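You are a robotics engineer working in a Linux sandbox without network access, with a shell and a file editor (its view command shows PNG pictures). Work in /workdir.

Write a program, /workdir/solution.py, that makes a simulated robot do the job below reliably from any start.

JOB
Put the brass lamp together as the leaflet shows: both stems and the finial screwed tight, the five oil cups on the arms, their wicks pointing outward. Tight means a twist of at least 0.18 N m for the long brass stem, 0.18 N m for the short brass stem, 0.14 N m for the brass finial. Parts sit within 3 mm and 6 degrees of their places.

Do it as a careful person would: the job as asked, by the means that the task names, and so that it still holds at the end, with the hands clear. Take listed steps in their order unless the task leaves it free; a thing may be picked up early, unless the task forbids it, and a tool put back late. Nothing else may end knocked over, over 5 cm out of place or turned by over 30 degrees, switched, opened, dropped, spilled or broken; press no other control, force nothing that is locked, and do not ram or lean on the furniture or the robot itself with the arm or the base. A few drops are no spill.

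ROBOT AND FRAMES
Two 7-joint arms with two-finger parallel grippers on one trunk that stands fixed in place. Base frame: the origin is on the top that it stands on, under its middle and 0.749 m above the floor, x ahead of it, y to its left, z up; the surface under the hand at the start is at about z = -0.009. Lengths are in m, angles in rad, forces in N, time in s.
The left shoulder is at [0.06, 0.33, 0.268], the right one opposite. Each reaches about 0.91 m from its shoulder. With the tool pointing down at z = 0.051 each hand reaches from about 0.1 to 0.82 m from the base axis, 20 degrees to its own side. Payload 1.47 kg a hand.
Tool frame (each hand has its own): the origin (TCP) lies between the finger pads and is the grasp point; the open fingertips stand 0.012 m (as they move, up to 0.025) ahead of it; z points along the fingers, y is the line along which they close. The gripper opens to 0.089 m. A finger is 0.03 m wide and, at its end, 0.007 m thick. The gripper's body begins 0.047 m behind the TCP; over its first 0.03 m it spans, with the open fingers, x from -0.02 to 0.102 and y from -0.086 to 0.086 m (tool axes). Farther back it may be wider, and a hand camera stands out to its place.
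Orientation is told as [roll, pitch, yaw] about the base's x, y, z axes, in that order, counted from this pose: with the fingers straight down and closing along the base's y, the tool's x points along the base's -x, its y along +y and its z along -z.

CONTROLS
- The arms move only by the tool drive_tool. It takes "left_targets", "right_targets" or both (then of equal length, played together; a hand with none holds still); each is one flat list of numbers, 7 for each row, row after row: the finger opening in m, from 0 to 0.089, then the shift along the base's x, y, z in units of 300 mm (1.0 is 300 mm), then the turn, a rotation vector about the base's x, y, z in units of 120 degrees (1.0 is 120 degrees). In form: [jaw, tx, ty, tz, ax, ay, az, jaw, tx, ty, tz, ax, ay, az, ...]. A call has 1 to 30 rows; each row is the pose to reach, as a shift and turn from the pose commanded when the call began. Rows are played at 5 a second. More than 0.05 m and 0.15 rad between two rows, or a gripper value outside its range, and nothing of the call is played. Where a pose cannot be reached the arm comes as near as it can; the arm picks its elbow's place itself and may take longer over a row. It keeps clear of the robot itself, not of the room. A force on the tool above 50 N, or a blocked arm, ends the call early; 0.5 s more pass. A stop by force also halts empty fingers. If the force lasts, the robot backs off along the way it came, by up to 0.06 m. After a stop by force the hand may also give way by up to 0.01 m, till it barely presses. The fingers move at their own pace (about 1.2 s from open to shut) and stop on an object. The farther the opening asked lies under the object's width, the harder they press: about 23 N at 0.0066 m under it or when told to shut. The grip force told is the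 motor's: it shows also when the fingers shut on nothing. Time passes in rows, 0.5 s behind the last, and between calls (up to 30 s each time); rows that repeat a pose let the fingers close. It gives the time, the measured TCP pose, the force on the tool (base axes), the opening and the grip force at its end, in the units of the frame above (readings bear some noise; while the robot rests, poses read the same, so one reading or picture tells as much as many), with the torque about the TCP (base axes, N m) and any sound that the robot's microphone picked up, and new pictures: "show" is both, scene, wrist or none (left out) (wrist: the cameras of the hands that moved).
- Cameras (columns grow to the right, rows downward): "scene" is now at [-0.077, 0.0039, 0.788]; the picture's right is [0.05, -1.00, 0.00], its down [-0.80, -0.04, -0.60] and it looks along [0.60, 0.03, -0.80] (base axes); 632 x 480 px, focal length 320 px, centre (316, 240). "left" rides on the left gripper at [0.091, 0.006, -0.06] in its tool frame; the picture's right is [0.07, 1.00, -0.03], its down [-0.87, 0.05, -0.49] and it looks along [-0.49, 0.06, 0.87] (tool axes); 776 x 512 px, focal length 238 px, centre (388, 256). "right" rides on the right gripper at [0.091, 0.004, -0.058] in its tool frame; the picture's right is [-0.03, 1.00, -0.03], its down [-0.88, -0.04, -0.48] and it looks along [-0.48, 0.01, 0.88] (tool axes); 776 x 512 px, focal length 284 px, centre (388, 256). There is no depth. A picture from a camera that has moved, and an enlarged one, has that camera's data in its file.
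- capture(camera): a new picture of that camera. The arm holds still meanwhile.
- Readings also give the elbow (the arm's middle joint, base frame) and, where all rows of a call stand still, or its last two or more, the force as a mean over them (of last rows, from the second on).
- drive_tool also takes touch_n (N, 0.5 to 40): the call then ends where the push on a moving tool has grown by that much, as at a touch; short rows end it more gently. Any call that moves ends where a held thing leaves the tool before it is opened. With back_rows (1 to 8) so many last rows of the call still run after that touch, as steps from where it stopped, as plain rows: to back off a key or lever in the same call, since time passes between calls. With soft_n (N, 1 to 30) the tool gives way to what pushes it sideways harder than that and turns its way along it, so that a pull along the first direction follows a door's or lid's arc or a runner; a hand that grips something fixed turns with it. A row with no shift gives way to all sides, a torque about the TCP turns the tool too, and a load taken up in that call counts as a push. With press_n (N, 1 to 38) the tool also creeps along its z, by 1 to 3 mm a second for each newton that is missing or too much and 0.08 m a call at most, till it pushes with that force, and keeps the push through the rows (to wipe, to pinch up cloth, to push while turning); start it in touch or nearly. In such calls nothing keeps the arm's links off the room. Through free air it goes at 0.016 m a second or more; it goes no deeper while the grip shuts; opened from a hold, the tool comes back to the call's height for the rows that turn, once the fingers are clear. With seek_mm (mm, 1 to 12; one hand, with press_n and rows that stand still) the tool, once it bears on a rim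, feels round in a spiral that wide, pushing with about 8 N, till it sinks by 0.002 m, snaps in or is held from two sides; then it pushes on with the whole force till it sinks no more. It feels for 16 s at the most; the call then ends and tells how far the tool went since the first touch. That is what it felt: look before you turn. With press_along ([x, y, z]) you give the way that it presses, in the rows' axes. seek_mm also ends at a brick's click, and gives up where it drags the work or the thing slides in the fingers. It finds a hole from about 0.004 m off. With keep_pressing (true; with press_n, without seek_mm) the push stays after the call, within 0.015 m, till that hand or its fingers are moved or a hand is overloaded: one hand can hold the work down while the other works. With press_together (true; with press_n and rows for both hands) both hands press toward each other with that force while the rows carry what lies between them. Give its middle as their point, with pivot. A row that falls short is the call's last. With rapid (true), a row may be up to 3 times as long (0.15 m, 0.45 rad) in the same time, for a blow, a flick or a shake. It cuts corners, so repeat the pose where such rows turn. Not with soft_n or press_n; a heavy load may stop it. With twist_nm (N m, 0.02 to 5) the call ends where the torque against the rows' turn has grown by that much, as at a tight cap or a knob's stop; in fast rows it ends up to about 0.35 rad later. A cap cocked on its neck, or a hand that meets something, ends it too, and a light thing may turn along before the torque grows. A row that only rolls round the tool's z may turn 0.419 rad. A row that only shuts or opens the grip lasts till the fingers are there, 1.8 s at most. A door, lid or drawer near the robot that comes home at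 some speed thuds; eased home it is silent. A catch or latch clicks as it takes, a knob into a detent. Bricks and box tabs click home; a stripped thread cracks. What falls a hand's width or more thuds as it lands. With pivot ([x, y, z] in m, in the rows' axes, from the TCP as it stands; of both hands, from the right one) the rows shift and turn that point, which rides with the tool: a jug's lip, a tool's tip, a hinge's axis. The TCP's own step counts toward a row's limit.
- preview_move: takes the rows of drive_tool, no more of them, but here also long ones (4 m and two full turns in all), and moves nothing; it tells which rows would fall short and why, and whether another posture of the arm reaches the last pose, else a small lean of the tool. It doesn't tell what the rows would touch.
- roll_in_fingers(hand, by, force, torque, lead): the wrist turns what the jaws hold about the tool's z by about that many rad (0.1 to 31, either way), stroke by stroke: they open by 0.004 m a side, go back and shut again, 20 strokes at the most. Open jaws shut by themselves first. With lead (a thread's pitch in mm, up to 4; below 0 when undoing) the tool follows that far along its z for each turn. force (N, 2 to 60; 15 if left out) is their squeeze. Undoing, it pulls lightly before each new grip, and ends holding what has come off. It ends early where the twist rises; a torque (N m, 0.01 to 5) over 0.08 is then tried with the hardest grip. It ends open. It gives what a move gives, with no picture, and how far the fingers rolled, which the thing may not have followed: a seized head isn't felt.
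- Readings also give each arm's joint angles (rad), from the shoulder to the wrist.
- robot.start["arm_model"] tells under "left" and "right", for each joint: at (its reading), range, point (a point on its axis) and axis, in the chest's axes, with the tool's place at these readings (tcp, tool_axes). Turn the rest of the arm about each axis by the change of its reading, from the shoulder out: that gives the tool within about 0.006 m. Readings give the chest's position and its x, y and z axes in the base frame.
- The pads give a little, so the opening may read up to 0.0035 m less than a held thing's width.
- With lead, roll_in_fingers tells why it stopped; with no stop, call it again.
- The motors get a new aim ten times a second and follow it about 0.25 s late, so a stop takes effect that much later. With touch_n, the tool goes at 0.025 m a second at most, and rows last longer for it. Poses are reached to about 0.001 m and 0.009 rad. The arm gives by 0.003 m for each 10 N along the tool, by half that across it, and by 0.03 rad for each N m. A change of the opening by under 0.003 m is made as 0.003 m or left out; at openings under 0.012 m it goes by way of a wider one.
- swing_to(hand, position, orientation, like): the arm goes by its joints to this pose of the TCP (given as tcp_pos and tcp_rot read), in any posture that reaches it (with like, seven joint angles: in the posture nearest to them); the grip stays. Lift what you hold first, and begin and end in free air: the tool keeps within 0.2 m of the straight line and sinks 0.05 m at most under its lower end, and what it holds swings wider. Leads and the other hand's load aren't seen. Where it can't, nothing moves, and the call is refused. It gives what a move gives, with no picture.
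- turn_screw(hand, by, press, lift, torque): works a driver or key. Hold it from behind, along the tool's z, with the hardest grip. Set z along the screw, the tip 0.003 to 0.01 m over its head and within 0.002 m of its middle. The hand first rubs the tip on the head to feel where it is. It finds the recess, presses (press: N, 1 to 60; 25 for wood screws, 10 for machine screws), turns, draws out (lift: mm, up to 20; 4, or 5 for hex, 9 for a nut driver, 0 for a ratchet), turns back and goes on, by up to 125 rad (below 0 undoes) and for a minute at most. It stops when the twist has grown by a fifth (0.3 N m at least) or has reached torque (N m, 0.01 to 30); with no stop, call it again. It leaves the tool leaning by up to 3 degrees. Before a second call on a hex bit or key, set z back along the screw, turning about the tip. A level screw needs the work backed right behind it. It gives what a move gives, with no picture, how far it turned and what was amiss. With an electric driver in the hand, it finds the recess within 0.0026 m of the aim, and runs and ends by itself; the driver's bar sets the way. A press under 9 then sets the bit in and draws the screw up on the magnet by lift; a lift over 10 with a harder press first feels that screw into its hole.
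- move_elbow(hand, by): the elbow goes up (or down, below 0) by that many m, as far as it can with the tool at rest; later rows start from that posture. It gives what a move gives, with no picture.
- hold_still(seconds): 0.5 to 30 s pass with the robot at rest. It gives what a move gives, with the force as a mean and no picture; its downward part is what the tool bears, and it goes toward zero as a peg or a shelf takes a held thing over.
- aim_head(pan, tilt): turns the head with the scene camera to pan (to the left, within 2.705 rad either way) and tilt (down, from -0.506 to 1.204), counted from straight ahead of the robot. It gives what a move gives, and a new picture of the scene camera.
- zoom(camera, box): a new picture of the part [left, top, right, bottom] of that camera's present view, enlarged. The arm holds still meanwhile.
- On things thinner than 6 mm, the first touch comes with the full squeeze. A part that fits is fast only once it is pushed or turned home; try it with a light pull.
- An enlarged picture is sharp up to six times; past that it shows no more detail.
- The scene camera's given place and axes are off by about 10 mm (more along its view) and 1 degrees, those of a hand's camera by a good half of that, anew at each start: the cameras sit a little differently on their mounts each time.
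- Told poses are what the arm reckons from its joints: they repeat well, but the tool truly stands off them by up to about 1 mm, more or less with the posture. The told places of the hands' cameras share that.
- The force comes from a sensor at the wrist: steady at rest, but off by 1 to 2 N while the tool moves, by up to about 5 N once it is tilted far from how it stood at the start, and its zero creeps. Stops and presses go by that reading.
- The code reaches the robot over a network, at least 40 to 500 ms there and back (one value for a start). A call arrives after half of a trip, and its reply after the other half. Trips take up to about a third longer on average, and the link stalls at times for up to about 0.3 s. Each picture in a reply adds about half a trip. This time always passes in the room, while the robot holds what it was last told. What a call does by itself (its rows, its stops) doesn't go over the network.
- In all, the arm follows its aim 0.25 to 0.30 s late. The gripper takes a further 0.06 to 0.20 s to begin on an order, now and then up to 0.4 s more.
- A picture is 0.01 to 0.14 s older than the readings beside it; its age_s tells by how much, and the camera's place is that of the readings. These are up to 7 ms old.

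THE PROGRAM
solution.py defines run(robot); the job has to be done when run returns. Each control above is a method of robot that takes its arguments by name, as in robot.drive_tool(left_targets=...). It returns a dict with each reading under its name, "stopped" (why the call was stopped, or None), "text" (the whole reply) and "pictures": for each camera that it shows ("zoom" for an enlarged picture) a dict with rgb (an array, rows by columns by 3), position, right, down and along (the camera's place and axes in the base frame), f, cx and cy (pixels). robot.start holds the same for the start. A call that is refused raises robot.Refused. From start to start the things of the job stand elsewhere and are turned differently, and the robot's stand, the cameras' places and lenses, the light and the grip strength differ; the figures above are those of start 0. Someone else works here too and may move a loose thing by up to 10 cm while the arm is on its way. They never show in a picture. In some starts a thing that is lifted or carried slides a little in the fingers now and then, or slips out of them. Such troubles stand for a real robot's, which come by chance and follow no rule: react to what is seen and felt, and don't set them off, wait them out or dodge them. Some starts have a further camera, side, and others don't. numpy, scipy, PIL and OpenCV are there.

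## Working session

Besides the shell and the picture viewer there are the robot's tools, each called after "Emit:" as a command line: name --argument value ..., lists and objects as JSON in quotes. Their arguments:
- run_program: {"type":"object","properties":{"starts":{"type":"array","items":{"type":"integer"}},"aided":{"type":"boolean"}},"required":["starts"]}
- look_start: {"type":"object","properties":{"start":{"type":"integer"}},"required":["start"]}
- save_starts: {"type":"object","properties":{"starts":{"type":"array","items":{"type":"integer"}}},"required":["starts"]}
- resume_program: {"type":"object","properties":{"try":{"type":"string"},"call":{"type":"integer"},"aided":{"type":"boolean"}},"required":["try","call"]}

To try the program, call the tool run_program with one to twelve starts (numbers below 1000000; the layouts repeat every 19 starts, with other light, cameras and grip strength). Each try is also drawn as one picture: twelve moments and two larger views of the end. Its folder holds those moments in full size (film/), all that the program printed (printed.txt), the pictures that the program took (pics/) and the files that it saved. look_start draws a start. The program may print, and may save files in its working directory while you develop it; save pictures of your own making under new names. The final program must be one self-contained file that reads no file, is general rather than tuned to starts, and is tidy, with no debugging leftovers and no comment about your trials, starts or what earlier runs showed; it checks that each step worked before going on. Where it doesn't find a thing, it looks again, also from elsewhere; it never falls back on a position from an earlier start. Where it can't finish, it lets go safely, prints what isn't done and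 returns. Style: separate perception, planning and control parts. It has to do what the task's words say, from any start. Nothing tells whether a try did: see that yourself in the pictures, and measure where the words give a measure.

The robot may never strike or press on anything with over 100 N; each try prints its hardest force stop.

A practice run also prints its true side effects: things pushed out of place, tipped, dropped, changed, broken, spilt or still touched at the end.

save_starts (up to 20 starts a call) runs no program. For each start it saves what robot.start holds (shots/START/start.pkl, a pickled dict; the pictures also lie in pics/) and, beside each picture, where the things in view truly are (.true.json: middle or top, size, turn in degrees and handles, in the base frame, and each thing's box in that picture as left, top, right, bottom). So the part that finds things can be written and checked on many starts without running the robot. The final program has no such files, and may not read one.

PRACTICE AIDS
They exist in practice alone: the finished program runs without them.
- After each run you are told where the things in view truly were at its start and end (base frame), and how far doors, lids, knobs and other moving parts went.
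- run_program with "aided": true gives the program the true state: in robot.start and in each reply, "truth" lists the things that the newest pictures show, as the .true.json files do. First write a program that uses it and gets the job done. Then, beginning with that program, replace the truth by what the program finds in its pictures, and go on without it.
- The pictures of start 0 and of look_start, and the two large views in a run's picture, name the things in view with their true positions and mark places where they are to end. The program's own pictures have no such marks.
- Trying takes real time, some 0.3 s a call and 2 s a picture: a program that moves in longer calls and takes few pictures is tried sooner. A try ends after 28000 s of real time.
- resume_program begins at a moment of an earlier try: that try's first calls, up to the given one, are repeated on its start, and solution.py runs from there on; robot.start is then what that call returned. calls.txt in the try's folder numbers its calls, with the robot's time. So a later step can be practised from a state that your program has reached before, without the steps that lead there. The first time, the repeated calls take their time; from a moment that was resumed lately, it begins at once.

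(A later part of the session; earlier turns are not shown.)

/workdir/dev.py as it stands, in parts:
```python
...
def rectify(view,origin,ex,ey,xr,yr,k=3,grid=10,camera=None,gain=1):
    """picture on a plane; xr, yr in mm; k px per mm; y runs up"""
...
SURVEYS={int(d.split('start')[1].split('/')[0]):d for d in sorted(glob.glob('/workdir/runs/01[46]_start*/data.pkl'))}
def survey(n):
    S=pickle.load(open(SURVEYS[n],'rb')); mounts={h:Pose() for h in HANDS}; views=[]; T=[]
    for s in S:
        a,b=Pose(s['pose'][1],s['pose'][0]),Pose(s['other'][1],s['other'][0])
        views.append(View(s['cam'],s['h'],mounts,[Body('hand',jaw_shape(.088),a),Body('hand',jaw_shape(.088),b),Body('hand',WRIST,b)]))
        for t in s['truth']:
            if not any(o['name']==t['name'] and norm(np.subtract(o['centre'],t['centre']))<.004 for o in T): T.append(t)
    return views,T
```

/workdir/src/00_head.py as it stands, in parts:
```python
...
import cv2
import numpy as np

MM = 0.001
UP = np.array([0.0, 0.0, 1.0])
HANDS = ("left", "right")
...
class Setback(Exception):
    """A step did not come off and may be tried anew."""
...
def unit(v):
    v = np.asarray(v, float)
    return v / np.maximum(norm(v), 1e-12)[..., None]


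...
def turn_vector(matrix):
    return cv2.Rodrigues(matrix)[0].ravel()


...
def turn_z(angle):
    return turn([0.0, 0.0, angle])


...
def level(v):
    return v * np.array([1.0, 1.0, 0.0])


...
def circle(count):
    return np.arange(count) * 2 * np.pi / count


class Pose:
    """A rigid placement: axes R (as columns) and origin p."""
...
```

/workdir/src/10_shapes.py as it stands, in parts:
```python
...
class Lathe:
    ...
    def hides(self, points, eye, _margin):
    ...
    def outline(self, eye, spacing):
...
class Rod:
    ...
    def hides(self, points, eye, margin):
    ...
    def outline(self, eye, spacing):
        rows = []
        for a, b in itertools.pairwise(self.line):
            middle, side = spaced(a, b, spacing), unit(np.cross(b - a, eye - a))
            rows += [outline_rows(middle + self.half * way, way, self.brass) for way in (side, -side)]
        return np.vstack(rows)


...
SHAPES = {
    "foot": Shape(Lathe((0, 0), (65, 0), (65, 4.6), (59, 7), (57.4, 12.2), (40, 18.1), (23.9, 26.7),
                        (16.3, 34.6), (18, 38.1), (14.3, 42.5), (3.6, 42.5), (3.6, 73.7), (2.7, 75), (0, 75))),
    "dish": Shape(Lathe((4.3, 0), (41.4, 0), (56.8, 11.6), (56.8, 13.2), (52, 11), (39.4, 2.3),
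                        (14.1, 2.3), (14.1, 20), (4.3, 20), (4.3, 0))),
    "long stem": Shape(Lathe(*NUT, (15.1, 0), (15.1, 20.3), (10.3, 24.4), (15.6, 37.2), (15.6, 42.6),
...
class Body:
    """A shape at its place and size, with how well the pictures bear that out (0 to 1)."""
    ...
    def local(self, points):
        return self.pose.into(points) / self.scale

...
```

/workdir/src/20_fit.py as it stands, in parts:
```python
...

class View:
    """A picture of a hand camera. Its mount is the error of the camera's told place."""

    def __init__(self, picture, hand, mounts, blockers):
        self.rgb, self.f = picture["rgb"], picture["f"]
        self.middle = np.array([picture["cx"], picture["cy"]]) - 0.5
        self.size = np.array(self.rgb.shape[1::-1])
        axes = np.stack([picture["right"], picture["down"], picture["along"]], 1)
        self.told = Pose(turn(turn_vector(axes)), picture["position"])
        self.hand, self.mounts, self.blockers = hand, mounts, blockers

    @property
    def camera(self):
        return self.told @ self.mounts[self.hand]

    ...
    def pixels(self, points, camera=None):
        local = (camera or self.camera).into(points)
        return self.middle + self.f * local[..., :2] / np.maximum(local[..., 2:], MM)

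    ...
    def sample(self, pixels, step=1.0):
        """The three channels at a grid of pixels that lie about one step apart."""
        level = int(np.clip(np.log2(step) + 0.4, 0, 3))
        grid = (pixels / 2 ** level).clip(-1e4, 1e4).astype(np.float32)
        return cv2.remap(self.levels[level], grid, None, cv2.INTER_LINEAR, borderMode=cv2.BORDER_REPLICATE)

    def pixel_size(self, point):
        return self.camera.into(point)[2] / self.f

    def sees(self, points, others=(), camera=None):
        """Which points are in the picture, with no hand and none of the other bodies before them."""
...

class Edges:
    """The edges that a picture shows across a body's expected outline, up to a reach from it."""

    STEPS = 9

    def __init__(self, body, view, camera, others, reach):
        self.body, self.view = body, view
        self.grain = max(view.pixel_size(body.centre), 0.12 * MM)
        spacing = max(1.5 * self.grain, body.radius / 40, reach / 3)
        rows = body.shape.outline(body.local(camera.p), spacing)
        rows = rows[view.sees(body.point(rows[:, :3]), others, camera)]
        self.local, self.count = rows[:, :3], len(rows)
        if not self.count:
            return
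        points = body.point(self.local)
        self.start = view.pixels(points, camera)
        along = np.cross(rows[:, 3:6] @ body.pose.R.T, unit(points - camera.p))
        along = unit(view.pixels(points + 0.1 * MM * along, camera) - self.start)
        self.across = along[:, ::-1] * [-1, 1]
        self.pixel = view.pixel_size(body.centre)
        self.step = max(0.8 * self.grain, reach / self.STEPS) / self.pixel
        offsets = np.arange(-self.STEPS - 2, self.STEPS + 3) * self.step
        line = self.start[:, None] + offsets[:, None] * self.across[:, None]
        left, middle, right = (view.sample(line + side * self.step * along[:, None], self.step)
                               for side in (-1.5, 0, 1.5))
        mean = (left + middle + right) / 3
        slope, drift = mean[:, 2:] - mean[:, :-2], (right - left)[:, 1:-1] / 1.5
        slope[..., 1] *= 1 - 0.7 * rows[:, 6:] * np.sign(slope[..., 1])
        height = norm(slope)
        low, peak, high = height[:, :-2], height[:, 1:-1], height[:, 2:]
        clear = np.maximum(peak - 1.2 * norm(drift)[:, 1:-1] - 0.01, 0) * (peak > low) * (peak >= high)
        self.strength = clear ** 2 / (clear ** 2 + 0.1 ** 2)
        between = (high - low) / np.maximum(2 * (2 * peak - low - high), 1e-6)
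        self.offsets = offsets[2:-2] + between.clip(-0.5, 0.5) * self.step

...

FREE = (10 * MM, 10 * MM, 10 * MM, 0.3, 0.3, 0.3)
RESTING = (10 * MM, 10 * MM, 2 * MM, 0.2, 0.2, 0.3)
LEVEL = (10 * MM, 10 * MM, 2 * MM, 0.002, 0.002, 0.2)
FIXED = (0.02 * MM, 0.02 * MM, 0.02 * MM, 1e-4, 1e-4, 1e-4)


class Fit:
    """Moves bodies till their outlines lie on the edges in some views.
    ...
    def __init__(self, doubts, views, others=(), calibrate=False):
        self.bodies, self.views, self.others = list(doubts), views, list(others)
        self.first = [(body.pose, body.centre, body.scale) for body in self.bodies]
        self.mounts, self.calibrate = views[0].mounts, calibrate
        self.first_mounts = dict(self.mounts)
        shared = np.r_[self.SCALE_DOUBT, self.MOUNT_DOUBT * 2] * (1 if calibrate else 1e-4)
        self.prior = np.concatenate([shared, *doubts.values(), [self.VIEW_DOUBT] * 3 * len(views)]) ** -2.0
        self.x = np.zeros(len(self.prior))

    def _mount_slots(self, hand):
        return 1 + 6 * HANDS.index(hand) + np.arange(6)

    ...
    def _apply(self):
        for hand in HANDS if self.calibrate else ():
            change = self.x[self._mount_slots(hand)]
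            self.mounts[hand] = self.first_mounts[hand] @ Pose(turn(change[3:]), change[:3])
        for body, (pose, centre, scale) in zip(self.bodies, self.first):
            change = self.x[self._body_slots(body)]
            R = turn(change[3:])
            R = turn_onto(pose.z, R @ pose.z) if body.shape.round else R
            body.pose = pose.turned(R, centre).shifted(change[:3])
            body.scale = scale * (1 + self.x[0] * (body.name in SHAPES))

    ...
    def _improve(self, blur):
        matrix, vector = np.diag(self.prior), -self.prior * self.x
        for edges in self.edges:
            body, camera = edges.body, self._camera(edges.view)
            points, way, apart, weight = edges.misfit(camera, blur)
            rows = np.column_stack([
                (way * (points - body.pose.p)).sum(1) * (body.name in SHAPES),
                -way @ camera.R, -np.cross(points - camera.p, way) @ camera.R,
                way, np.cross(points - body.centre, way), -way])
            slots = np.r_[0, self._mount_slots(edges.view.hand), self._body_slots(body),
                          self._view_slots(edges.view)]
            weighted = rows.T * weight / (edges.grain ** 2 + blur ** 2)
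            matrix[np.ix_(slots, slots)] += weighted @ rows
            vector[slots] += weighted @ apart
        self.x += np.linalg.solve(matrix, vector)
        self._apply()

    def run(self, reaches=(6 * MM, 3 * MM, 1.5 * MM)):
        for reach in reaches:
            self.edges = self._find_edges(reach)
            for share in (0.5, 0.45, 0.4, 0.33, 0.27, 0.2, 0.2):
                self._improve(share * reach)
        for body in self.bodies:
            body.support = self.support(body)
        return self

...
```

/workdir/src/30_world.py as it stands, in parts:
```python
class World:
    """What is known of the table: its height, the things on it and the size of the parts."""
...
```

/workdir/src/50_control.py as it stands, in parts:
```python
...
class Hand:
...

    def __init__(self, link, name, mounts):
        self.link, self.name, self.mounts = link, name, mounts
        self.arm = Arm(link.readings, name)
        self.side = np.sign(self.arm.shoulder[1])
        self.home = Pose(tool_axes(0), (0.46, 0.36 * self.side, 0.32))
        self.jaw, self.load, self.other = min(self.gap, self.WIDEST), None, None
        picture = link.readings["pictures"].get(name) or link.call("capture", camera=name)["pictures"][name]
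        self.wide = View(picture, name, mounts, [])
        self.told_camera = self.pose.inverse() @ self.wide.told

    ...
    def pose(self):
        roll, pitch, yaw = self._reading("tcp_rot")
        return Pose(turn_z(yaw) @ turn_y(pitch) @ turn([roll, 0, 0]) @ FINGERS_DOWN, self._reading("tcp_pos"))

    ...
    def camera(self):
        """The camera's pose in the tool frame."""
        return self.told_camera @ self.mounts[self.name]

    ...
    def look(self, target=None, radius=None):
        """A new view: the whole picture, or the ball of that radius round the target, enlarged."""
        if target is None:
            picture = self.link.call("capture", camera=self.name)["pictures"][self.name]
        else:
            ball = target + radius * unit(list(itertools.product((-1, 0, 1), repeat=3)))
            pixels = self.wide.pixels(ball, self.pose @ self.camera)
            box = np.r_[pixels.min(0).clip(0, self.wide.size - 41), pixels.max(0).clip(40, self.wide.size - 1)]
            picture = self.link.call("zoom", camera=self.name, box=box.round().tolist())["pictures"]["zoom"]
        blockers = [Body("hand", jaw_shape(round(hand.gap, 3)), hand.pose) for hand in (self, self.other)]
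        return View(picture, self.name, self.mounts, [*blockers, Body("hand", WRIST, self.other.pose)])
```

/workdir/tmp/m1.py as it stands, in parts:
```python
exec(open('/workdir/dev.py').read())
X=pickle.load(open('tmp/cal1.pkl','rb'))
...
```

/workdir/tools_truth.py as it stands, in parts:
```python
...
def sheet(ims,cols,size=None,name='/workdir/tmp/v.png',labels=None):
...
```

View /workdir/tmp/v.png

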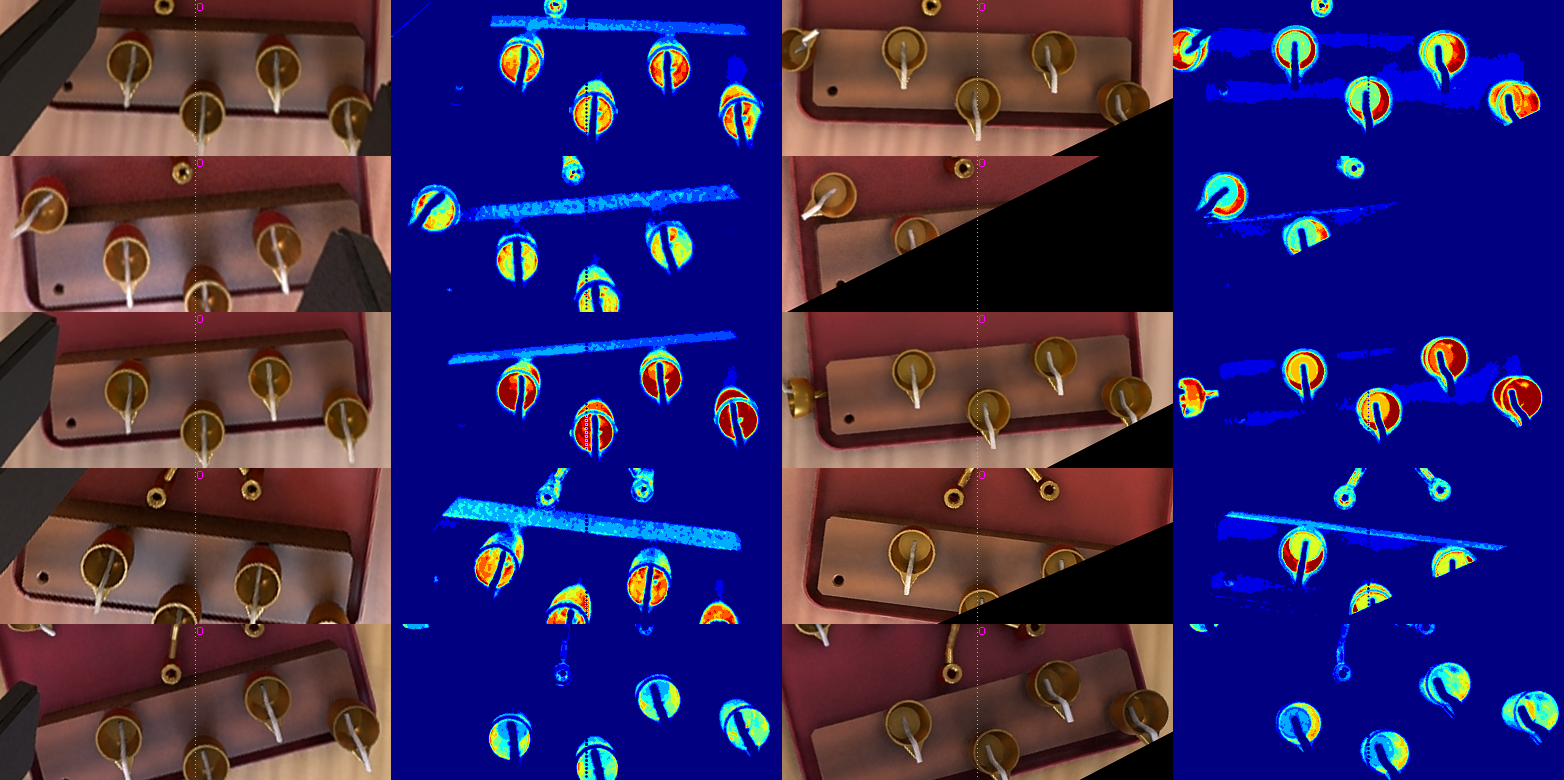

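```bash
cd /workdir && cat > src/32_find.py <<'E'
class Map:
    """A grid of points on a level plane: rows go along x, columns along y."""

    def __init__(self, centre, half, cell):
        self.centre, self.cell, self.middle = np.array(centre), cell, np.ceil(np.divide(half, cell))
        self.points = self.place(np.moveaxis(np.indices((2 * self.middle + 1).astype(int)), 0, -1))

    def place(self, cells):
        return self.centre + (cells - self.middle) @ np.eye(2, 3) * self.cell

    def colours(self, view, others=()):
        """The view's channels at the points, less those of the bare table; NaN where unseen."""
        colours = view.sample(view.pixels(self.points), self.cell / abs(view.pixel_size(self.centre)))
        colours[~view.sees(self.points.reshape(-1, 3), others).reshape(colours.shape[:2])] = np.nan
        return colours - view.lens.wood


def table_map(views, height):
    """The table from above: in each cell the median of what the views show there."""
    grid = Map((0.5, 0, height), (0.36, 0.66), 3 * MM)
    layers = np.array([grid.colours(view) for view in views])
    for lens in {view.lens for view in views}:
        own = [view.lens is lens for view in views]
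        colours = layers[own][:, np.abs(grid.points[:, 0, 0] - 0.53) < 0.17].reshape(-1, 3)
        bare = np.median(colours[colours[:, RED] < np.nanpercentile(colours[:, RED], 25) + 0.15], 0)
        lens.wood, layers[own] = lens.wood + bare, layers[own] - bare
    layers[0, np.isnan(layers).all(0)] = 0
    return grid, np.nanmedian(layers, 0).astype(np.float32)


def thick_spots(mask, least):
    """Middles and radii of the largest discs that fit into a mask, one beside the other."""
    depth = cv2.distanceTransform(np.pad(mask, 1).astype(np.uint8), cv2.DIST_L2, 5)[1:-1, 1:-1].copy()
    while (radius := depth.max()) >= least:
        row, column = np.unravel_index(depth.argmax(), depth.shape)
        yield np.array([row, column]), radius
        cv2.circle(depth, (int(column), int(row)), int(1.5 * radius + least), 0, -1)


def calibrate_roughly(world, views):
    """The two big discs of brass, the foot and the dish, give the cameras' mounts, the table's
    height and the size of the parts."""
    grid, colours = table_map(views, world.table + 5 * MM)
    brass = ndimage.binary_fill_holes(colours[..., YELLOW] > 0.15)
    spots = [grid.place(cell) for cell, _ in thick_spots(brass, 30 * MM / grid.cell)][:2]
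    if len(spots) < 2:
        raise Setback("the foot and the dish are not both in sight")
    trials, told = [], {view.lens: view.lens.mount for view in views}
    for order in (spots, spots[::-1]):
        discs = [Body(name, SHAPES[name], Pose(p=level(spot) + height * UP), world.scale)
                 for name, spot, height in zip(("foot", "dish"), order, (0, 4 * MM))]
        Fit(dict.fromkeys(discs, UPRIGHT), views, calibrate=True).run(24, 16, 10, 6, 3)
        trials.append((sum(disc.support for disc in discs), discs[0], {lens: lens.mount for lens in told}))
        for lens, mount in told.items():
            lens.mount = mount
    _, foot, mounts = max(trials, key=lambda trial: trial[0])
    for lens, mount in mounts.items():
        lens.mount = mount
    world.table, world.scale = foot.pose.p[2], foot.scale
E
python - <<'E'
s=open('/workdir/src/20_fit.py').read()
s=s.replace('''class View:
    """A picture of a hand camera. Its mount is the error of the camera's told place."""

    def __init__(self, picture, hand, mounts, blockers):''','''BRIGHT, YELLOW, RED = range(3)


class Lens:
    """What is learnt of a hand camera: how it sits off its told place, and the table's colour in it."""

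    def __init__(self):
        self.mount, self.wood = Pose(), np.zeros(3, np.float32)


class View:
    """A picture of a hand camera. The blockers are the robot's hands as they stood."""

    def __init__(self, picture, lens, blockers):''')
s=s.replace("self.hand, self.mounts, self.blockers = hand, mounts, blockers","self.lens, self.blockers = lens, blockers").replace("self.told @ self.mounts[self.hand]","self.told @ self.lens.mount")
s=s.replace('''        self.mounts, self.calibrate = views[0].mounts, calibrate
        self.first_mounts = dict(self.mounts)
''','''        self.first_mounts, self.calibrate = {view.lens: view.lens.mount for view in views}, calibrate
''')
s=s.replace('''    def _mount_slots(self, hand):
        return 1 + 6 * HANDS.index(hand) + np.arange(6)''','''    def _mount_slots(self, lens):
        return 1 + 6 * list(self.first_mounts).index(lens) + np.arange(6)''')
s=s.replace('''        for hand in HANDS if self.calibrate else ():
            change = self.x[self._mount_slots(hand)]
            self.mounts[hand] = self.first_mounts[hand] @ Pose''','''        for lens, mount in self.first_mounts.items() if self.calibrate else ():
            change = self.x[self._mount_slots(lens)]
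            lens.mount = mount @ Pose''')
s=s.replace("edges.view.hand","edges.view.lens")
s=s.replace('''    def run(self, reaches=(6 * MM, 3 * MM, 1.5 * MM)):
        for reach in reaches:''','''    def run(self, *reaches):
        """Fits in rounds, each looking for edges within its reach (in millimetres)."""
        for reach in np.multiply(reaches, MM):''')
s=s.replace('''FREE = (10 * MM, 10 * MM, 10 * MM, 0.3, 0.3, 0.3)
RESTING = (10 * MM, 10 * MM, 2 * MM, 0.2, 0.2, 0.3)
LEVEL = (10 * MM, 10 * MM, 2 * MM, 0.002, 0.002, 0.2)
FIXED = (0.02 * MM, 0.02 * MM, 0.02 * MM, 1e-4, 1e-4, 1e-4)
''','''FREE = (10 * MM, 10 * MM, 10 * MM, 0.3, 0.3, 0.3)
RESTING = (10 * MM, 10 * MM, 2 * MM, 0.2, 0.2, 0.3)
UPRIGHT = (10 * MM, 10 * MM, 10 * MM, 0.002, 0.002, 0.2)
SLIDING = (10 * MM, 10 * MM, 0.05 * MM, 1e-4, 1e-4, 0.2)
FIXED = (0.02 * MM, 0.02 * MM, 0.02 * MM, 1e-4, 1e-4, 1e-4)
''')
s=s.replace('''        rows = rows[view.sees(''','''        coarse = reach > 6.5 * MM and body.name in SHAPES
        if coarse:
            rows = rows[~body.shape.hides(behind(rows[:, :3] + MM * rows[:, 3:6], eye), eye, 0)]
        rows = rows[view.sees(''')
s=s.replace('''        rows = body.shape.outline(body.local(camera.p), spacing)
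''','''        eye = body.local(camera.p)
        rows = body.shape.outline(eye, spacing)
''')
s=s.replace('''        slope[..., 1] *= 1 - 0.7 * rows[:, 6:] * np.sign(slope[..., 1])
''','''        slope[..., YELLOW] *= 1 - 0.7 * rows[:, 6:] * np.sign(slope[..., YELLOW])
        if coarse:
            slope, drift = slope * (0, 0.5, 0), drift * (0, 0.5, 0)
''')
s=s.replace('''class Edges:
    """The edges that a picture shows across a body's expected outline, up to a reach from it."""''','''def behind(points, eye):
    return points + 0.2 * unit(points - eye)


class Edges:
    """The edges that a picture shows across a body's expected outline, up to a reach from it.
    At a long reach only the rim between the brass and its ground counts."""''')
open('/workdir/src/20_fit.py','w').write(s)
s=open('/workdir/src/00_head.py').read()
s=s.replace("import numpy as np\n","import numpy as np\nfrom scipy import ndimage\n")
open('/workdir/src/00_head.py','w').write(s)
s=open('/workdir/src/50_control.py').read()
s=s.replace("def __init__(self, link, name, mounts):\n        self.link, self.name, self.mounts = link, name, mounts","def __init__(self, link, name):\n        self.link, self.name, self.lens = link, name, Lens()").replace("View(picture, name, mounts, [])","View(picture, self.lens, [])").replace("self.mounts[self.name]","self.lens.mount").replace("View(picture, self.name, self.mounts,","View(picture, self.lens,")
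open('/workdir/src/50_control.py','w').write(s)
s=open('/workdir/dev.py').read()
s=s.replace("mounts={h:Pose() for h in HANDS}","L={h:Lens() for h in HANDS}").replace("View(s['cam'],s['h'],mounts,","View(s['cam'],L[s['h']],")
s+='''
def tt(T,name): return [t for t in T if name in t['name']]
'''
open('/workdir/dev.py','w').write(s)
E
cat > tmp/a.py <<'E'
exec(open('/workdir/dev.py').read())
out={}
for n in SURVEYS:
    V,T=survey(n); w=World(); t=time.time(); calibrate_roughly(w,V); f=tt(T,'foot')[0]
    print(n,'%.1fs table %.1f (%.1f) k %.3f (%.3f)'%(time.time()-t,w.table*1e3,(f['centre'][2]-f['size'][2]/2)*1e3,w.scale,f['size'][0]/.13),*[(v.lens.mount.p*1e3).round(1) for v in(V[-1],V[0])],*[(turn_vector(v.lens.mount.R)*57.3).round(1) for v in(V[-1],V[0])],tt(T,'stem tray')[0]['size'],tt(T,'cup tray')[0]['size'])
    out[n]=(w.table,w.scale,[(v.lens.mount.R,v.lens.mount.p,v.lens.wood) for v in V])
pickle.dump(out,open('tmp/rough.pkl','wb'))
E
python tmp/a.py
```

```text
0 3.5s table -9.0 (-9.0) k 0.931 (0.931) [-2.1 -0.7  5.6] [ 2.5  4.8 -1.4] [-0.2 -0.5  0.7] [ 0.5 -0.  -0. ] [0.227, 0.265, 0.014] [0.227, 0.265, 0.019]
13 3.1s table -4.8 (-5.0) k 1.017 (1.015) [ 2.2 -2.6 -7.9] [-3.2  1.  14. ] [-0.3 -0.1 -0.3] [ 0.6  0.3 -0.3] [0.248, 0.289, 0.015] [0.248, 0.289, 0.021]
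21 3.1s table -11.7 (-9.0) k 0.955 (0.954) [-1.5 -0.9  9.1] [-3.  -5.2  5.1] [ 0.5 -0.2 -0.7] [-0.2  0.2  0.2] [0.233, 0.272, 0.015] [0.233, 0.272, 0.019]
22 3.3s table -10.7 (-9.5) k 0.914 (0.915) [ 6.6  2.3 -3.2] [ 2.5 -2.1  6.3] [-0.4 -0.  -0. ] [ 0.9 -0.8  0.3] [0.223, 0.26, 0.014] [0.223, 0.26, 0.019]
26 3.2s table -8.4 (-7.5) k 0.921 (0.923) [-0.9 -2.1  1. ] [7.  3.3 2.2] [ 0.3 -0.2 -0.6] [-0.2  0.1  0.5] [0.225, 0.262, 0.014] [0.225, 0.262, 0.019]
27 3.1s table -7.0 (-6.5) k 0.992 (0.992) [ 4.5 -2.4  4.7] [-1.  -0.5 -1.2] [-0.3 -0.3 -0. ] [ 0.2 -0.3  0.5] [0.242, 0.282, 0.015] [0.242, 0.282, 0.02]
29 2.9s table -2.9 (-1.0) k 1.014 (1.015) [0.4 1.  1. ] [ 5.2 -2.7 -7.6] [ 0.5 -0.1 -0.3] [ 0.6 -0.6  0.1] [0.248, 0.289, 0.015] [0.248, 0.289, 0.021]
30 3.0s table -3.8 (-3.0) k 1.017 (1.015) [-4.7 -1.6 -0.6] [3.  9.1 0.7] [-0.2 -0.1  0.2] [ 0.3 -0.5 -0.3] [0.248, 0.289, 0.015] [0.248, 0.289, 0.021]
31 2.8s table -5.5 (-5.5) k 0.996 (1.000) [ 5.2 -1.3 -1.6] [ 2.9 -1.9 -1.3] [-0.2  0.3 -0.1] [ 0.  -0.7  0.2] [0.244, 0.284, 0.015] [0.244, 0.284, 0.02]
35 3.2s table -2.6 (0.0) k 1.013 (1.015) [ -1.   -2.9 -12. ] [ 6.4 -0.1 14.9] [-0.3 -0.3 -0.5] [-0.2 -0.1 -0.1] [0.248, 0.289, 0.015] [0.248, 0.289, 0.021]
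```

```bash
cd /workdir && cat >> dev.py <<'E'
def rough(n):
    V,T=survey(n); w=World(); w.table,w.scale,M=pickle.load(open('/workdir/tmp/rough.pkl','rb'))[n]
    for v,(R,p,wood) in zip(V,M): v.lens.mount,v.lens.wood=Pose(R,p),wood
    return V,T,w
E
cat > tmp/a.py <<'E'
exec(open('/workdir/dev.py').read())
ims=[]
for n in (27,0):
    V,T,w=rough(n); k=w.scale
    t=tt(T,'cup tray')[0]; R=turn_z(np.radians(t['yaw']))*k; o=level(np.array(t['centre']))+UP*(w.table+.020*k)
    ims.append(rectify(V[7 if n else 6],o,R[:,0],R[:,1],(-140,140),(-160,160),1.7,20))
    t=tt(T,'stem tray')[0]; R=turn_z(np.radians(t['yaw']))*k; o=level(np.array(t['centre']))+UP*(w.table+.015*k)
    ims.append(rectify(V[3],o,R[:,0],R[:,1],(-140,140),(-160,160),1.7,20))
    if n==27:
        t=tt(T,'leaflet')[0]; print(t); R=turn_z(np.radians(t['yaw']-90)); o=level(np.array(t['centre']))+UP*w.table
        ims.append(rectify(V[0],o-R[:,1]*.21,R[:,0],UP,(-140,140),(-20,300),1.7,20))
    else:
        V,T,w=rough(27); k=w.scale;t=tt(T,'stem tray')[0]; R=turn_z(np.radians(t['yaw']))*k; o=level(np.array(t['centre']))+UP*w.table
        ims.append(rectify(V[10],o-R[:,0]*.082,R[:,1],UP,(-25,25),(-20,40),9,5))
sheet(ims,3)
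E
rm -f tmp/v.png; python tmp/a.py
```

```text
{'name': 'brass lamp leaflet', 'centre': [0.218, 0.022, 0.126], 'size': [0.42, 0.193, 0.265], 'yaw': 91.0, 'tilt': 0, 'foot_top_z': [-0.007, 0.259]}
```

View /workdir/tmp/v.png

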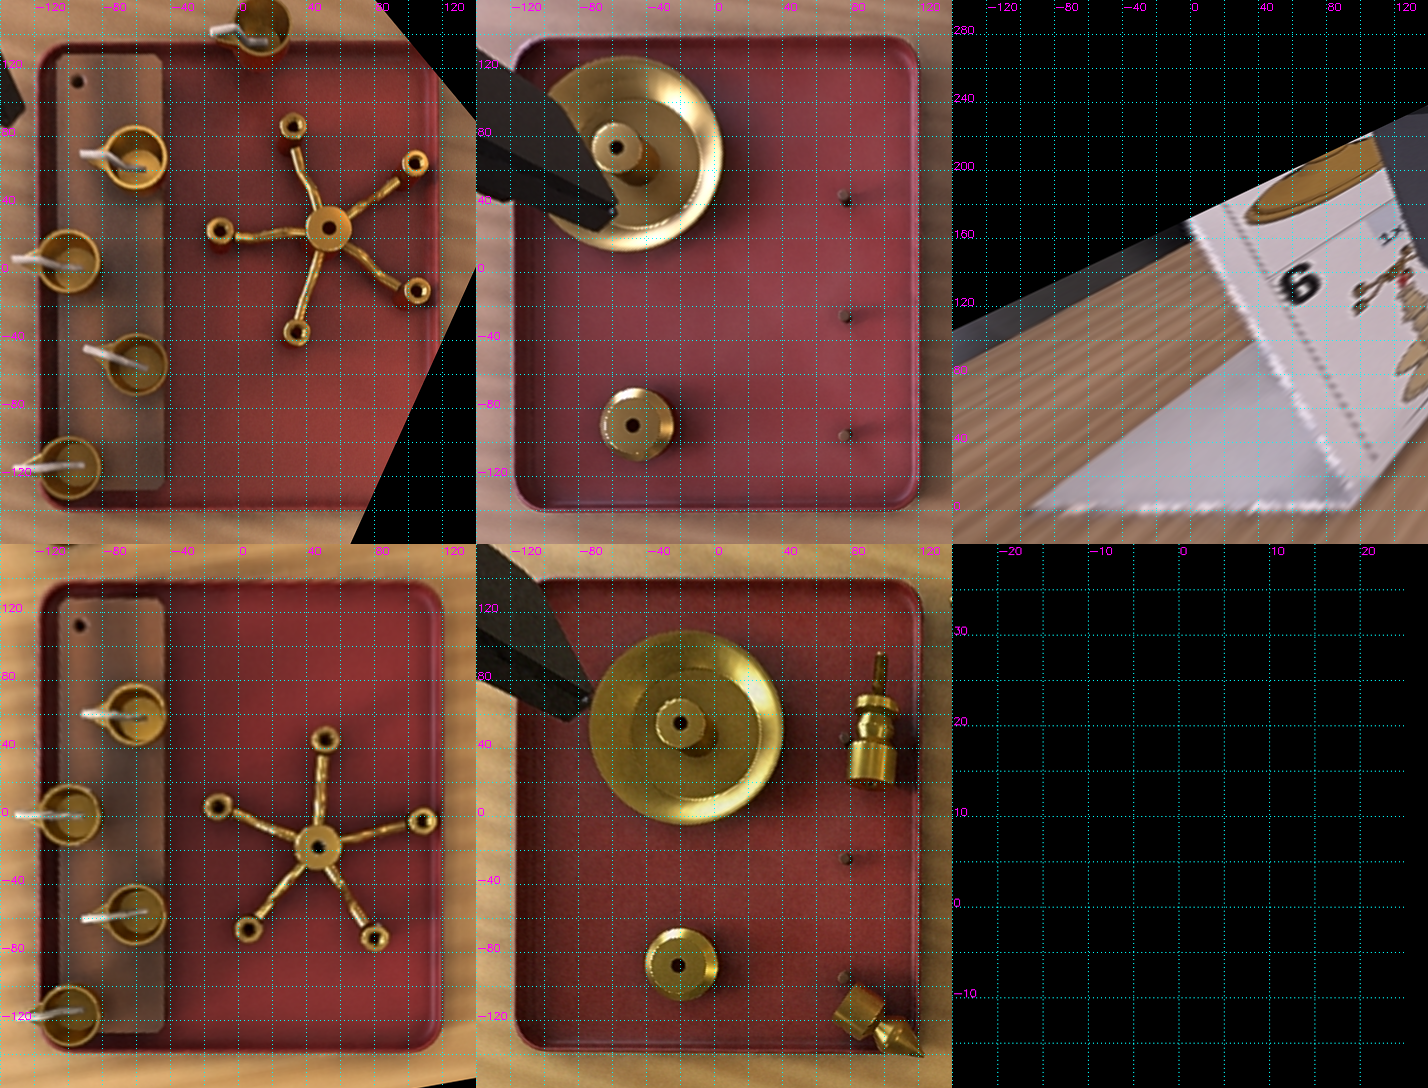

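```bash
cd /workdir && cat > tmp/a.py <<'E'
exec(open('/workdir/dev.py').read())
ims=[]
for n in SURVEYS:
    V,T,w=rough(n); k=w.scale
    t=tt(T,'stem tray')[0]; R=turn_z(np.radians(t['yaw']))*k; o=level(np.array(t['centre']))+UP*(w.table+.012*k)
    ims.append(rectify(V[0],o,R[:,0],R[:,1],(50,130),(-140,140),1.9,20,gain=1.5))
sheet(ims,10,labels=list(SURVEYS))
E
rm -f tmp/v.png; python tmp/a.py
```

```text
(no output)
```

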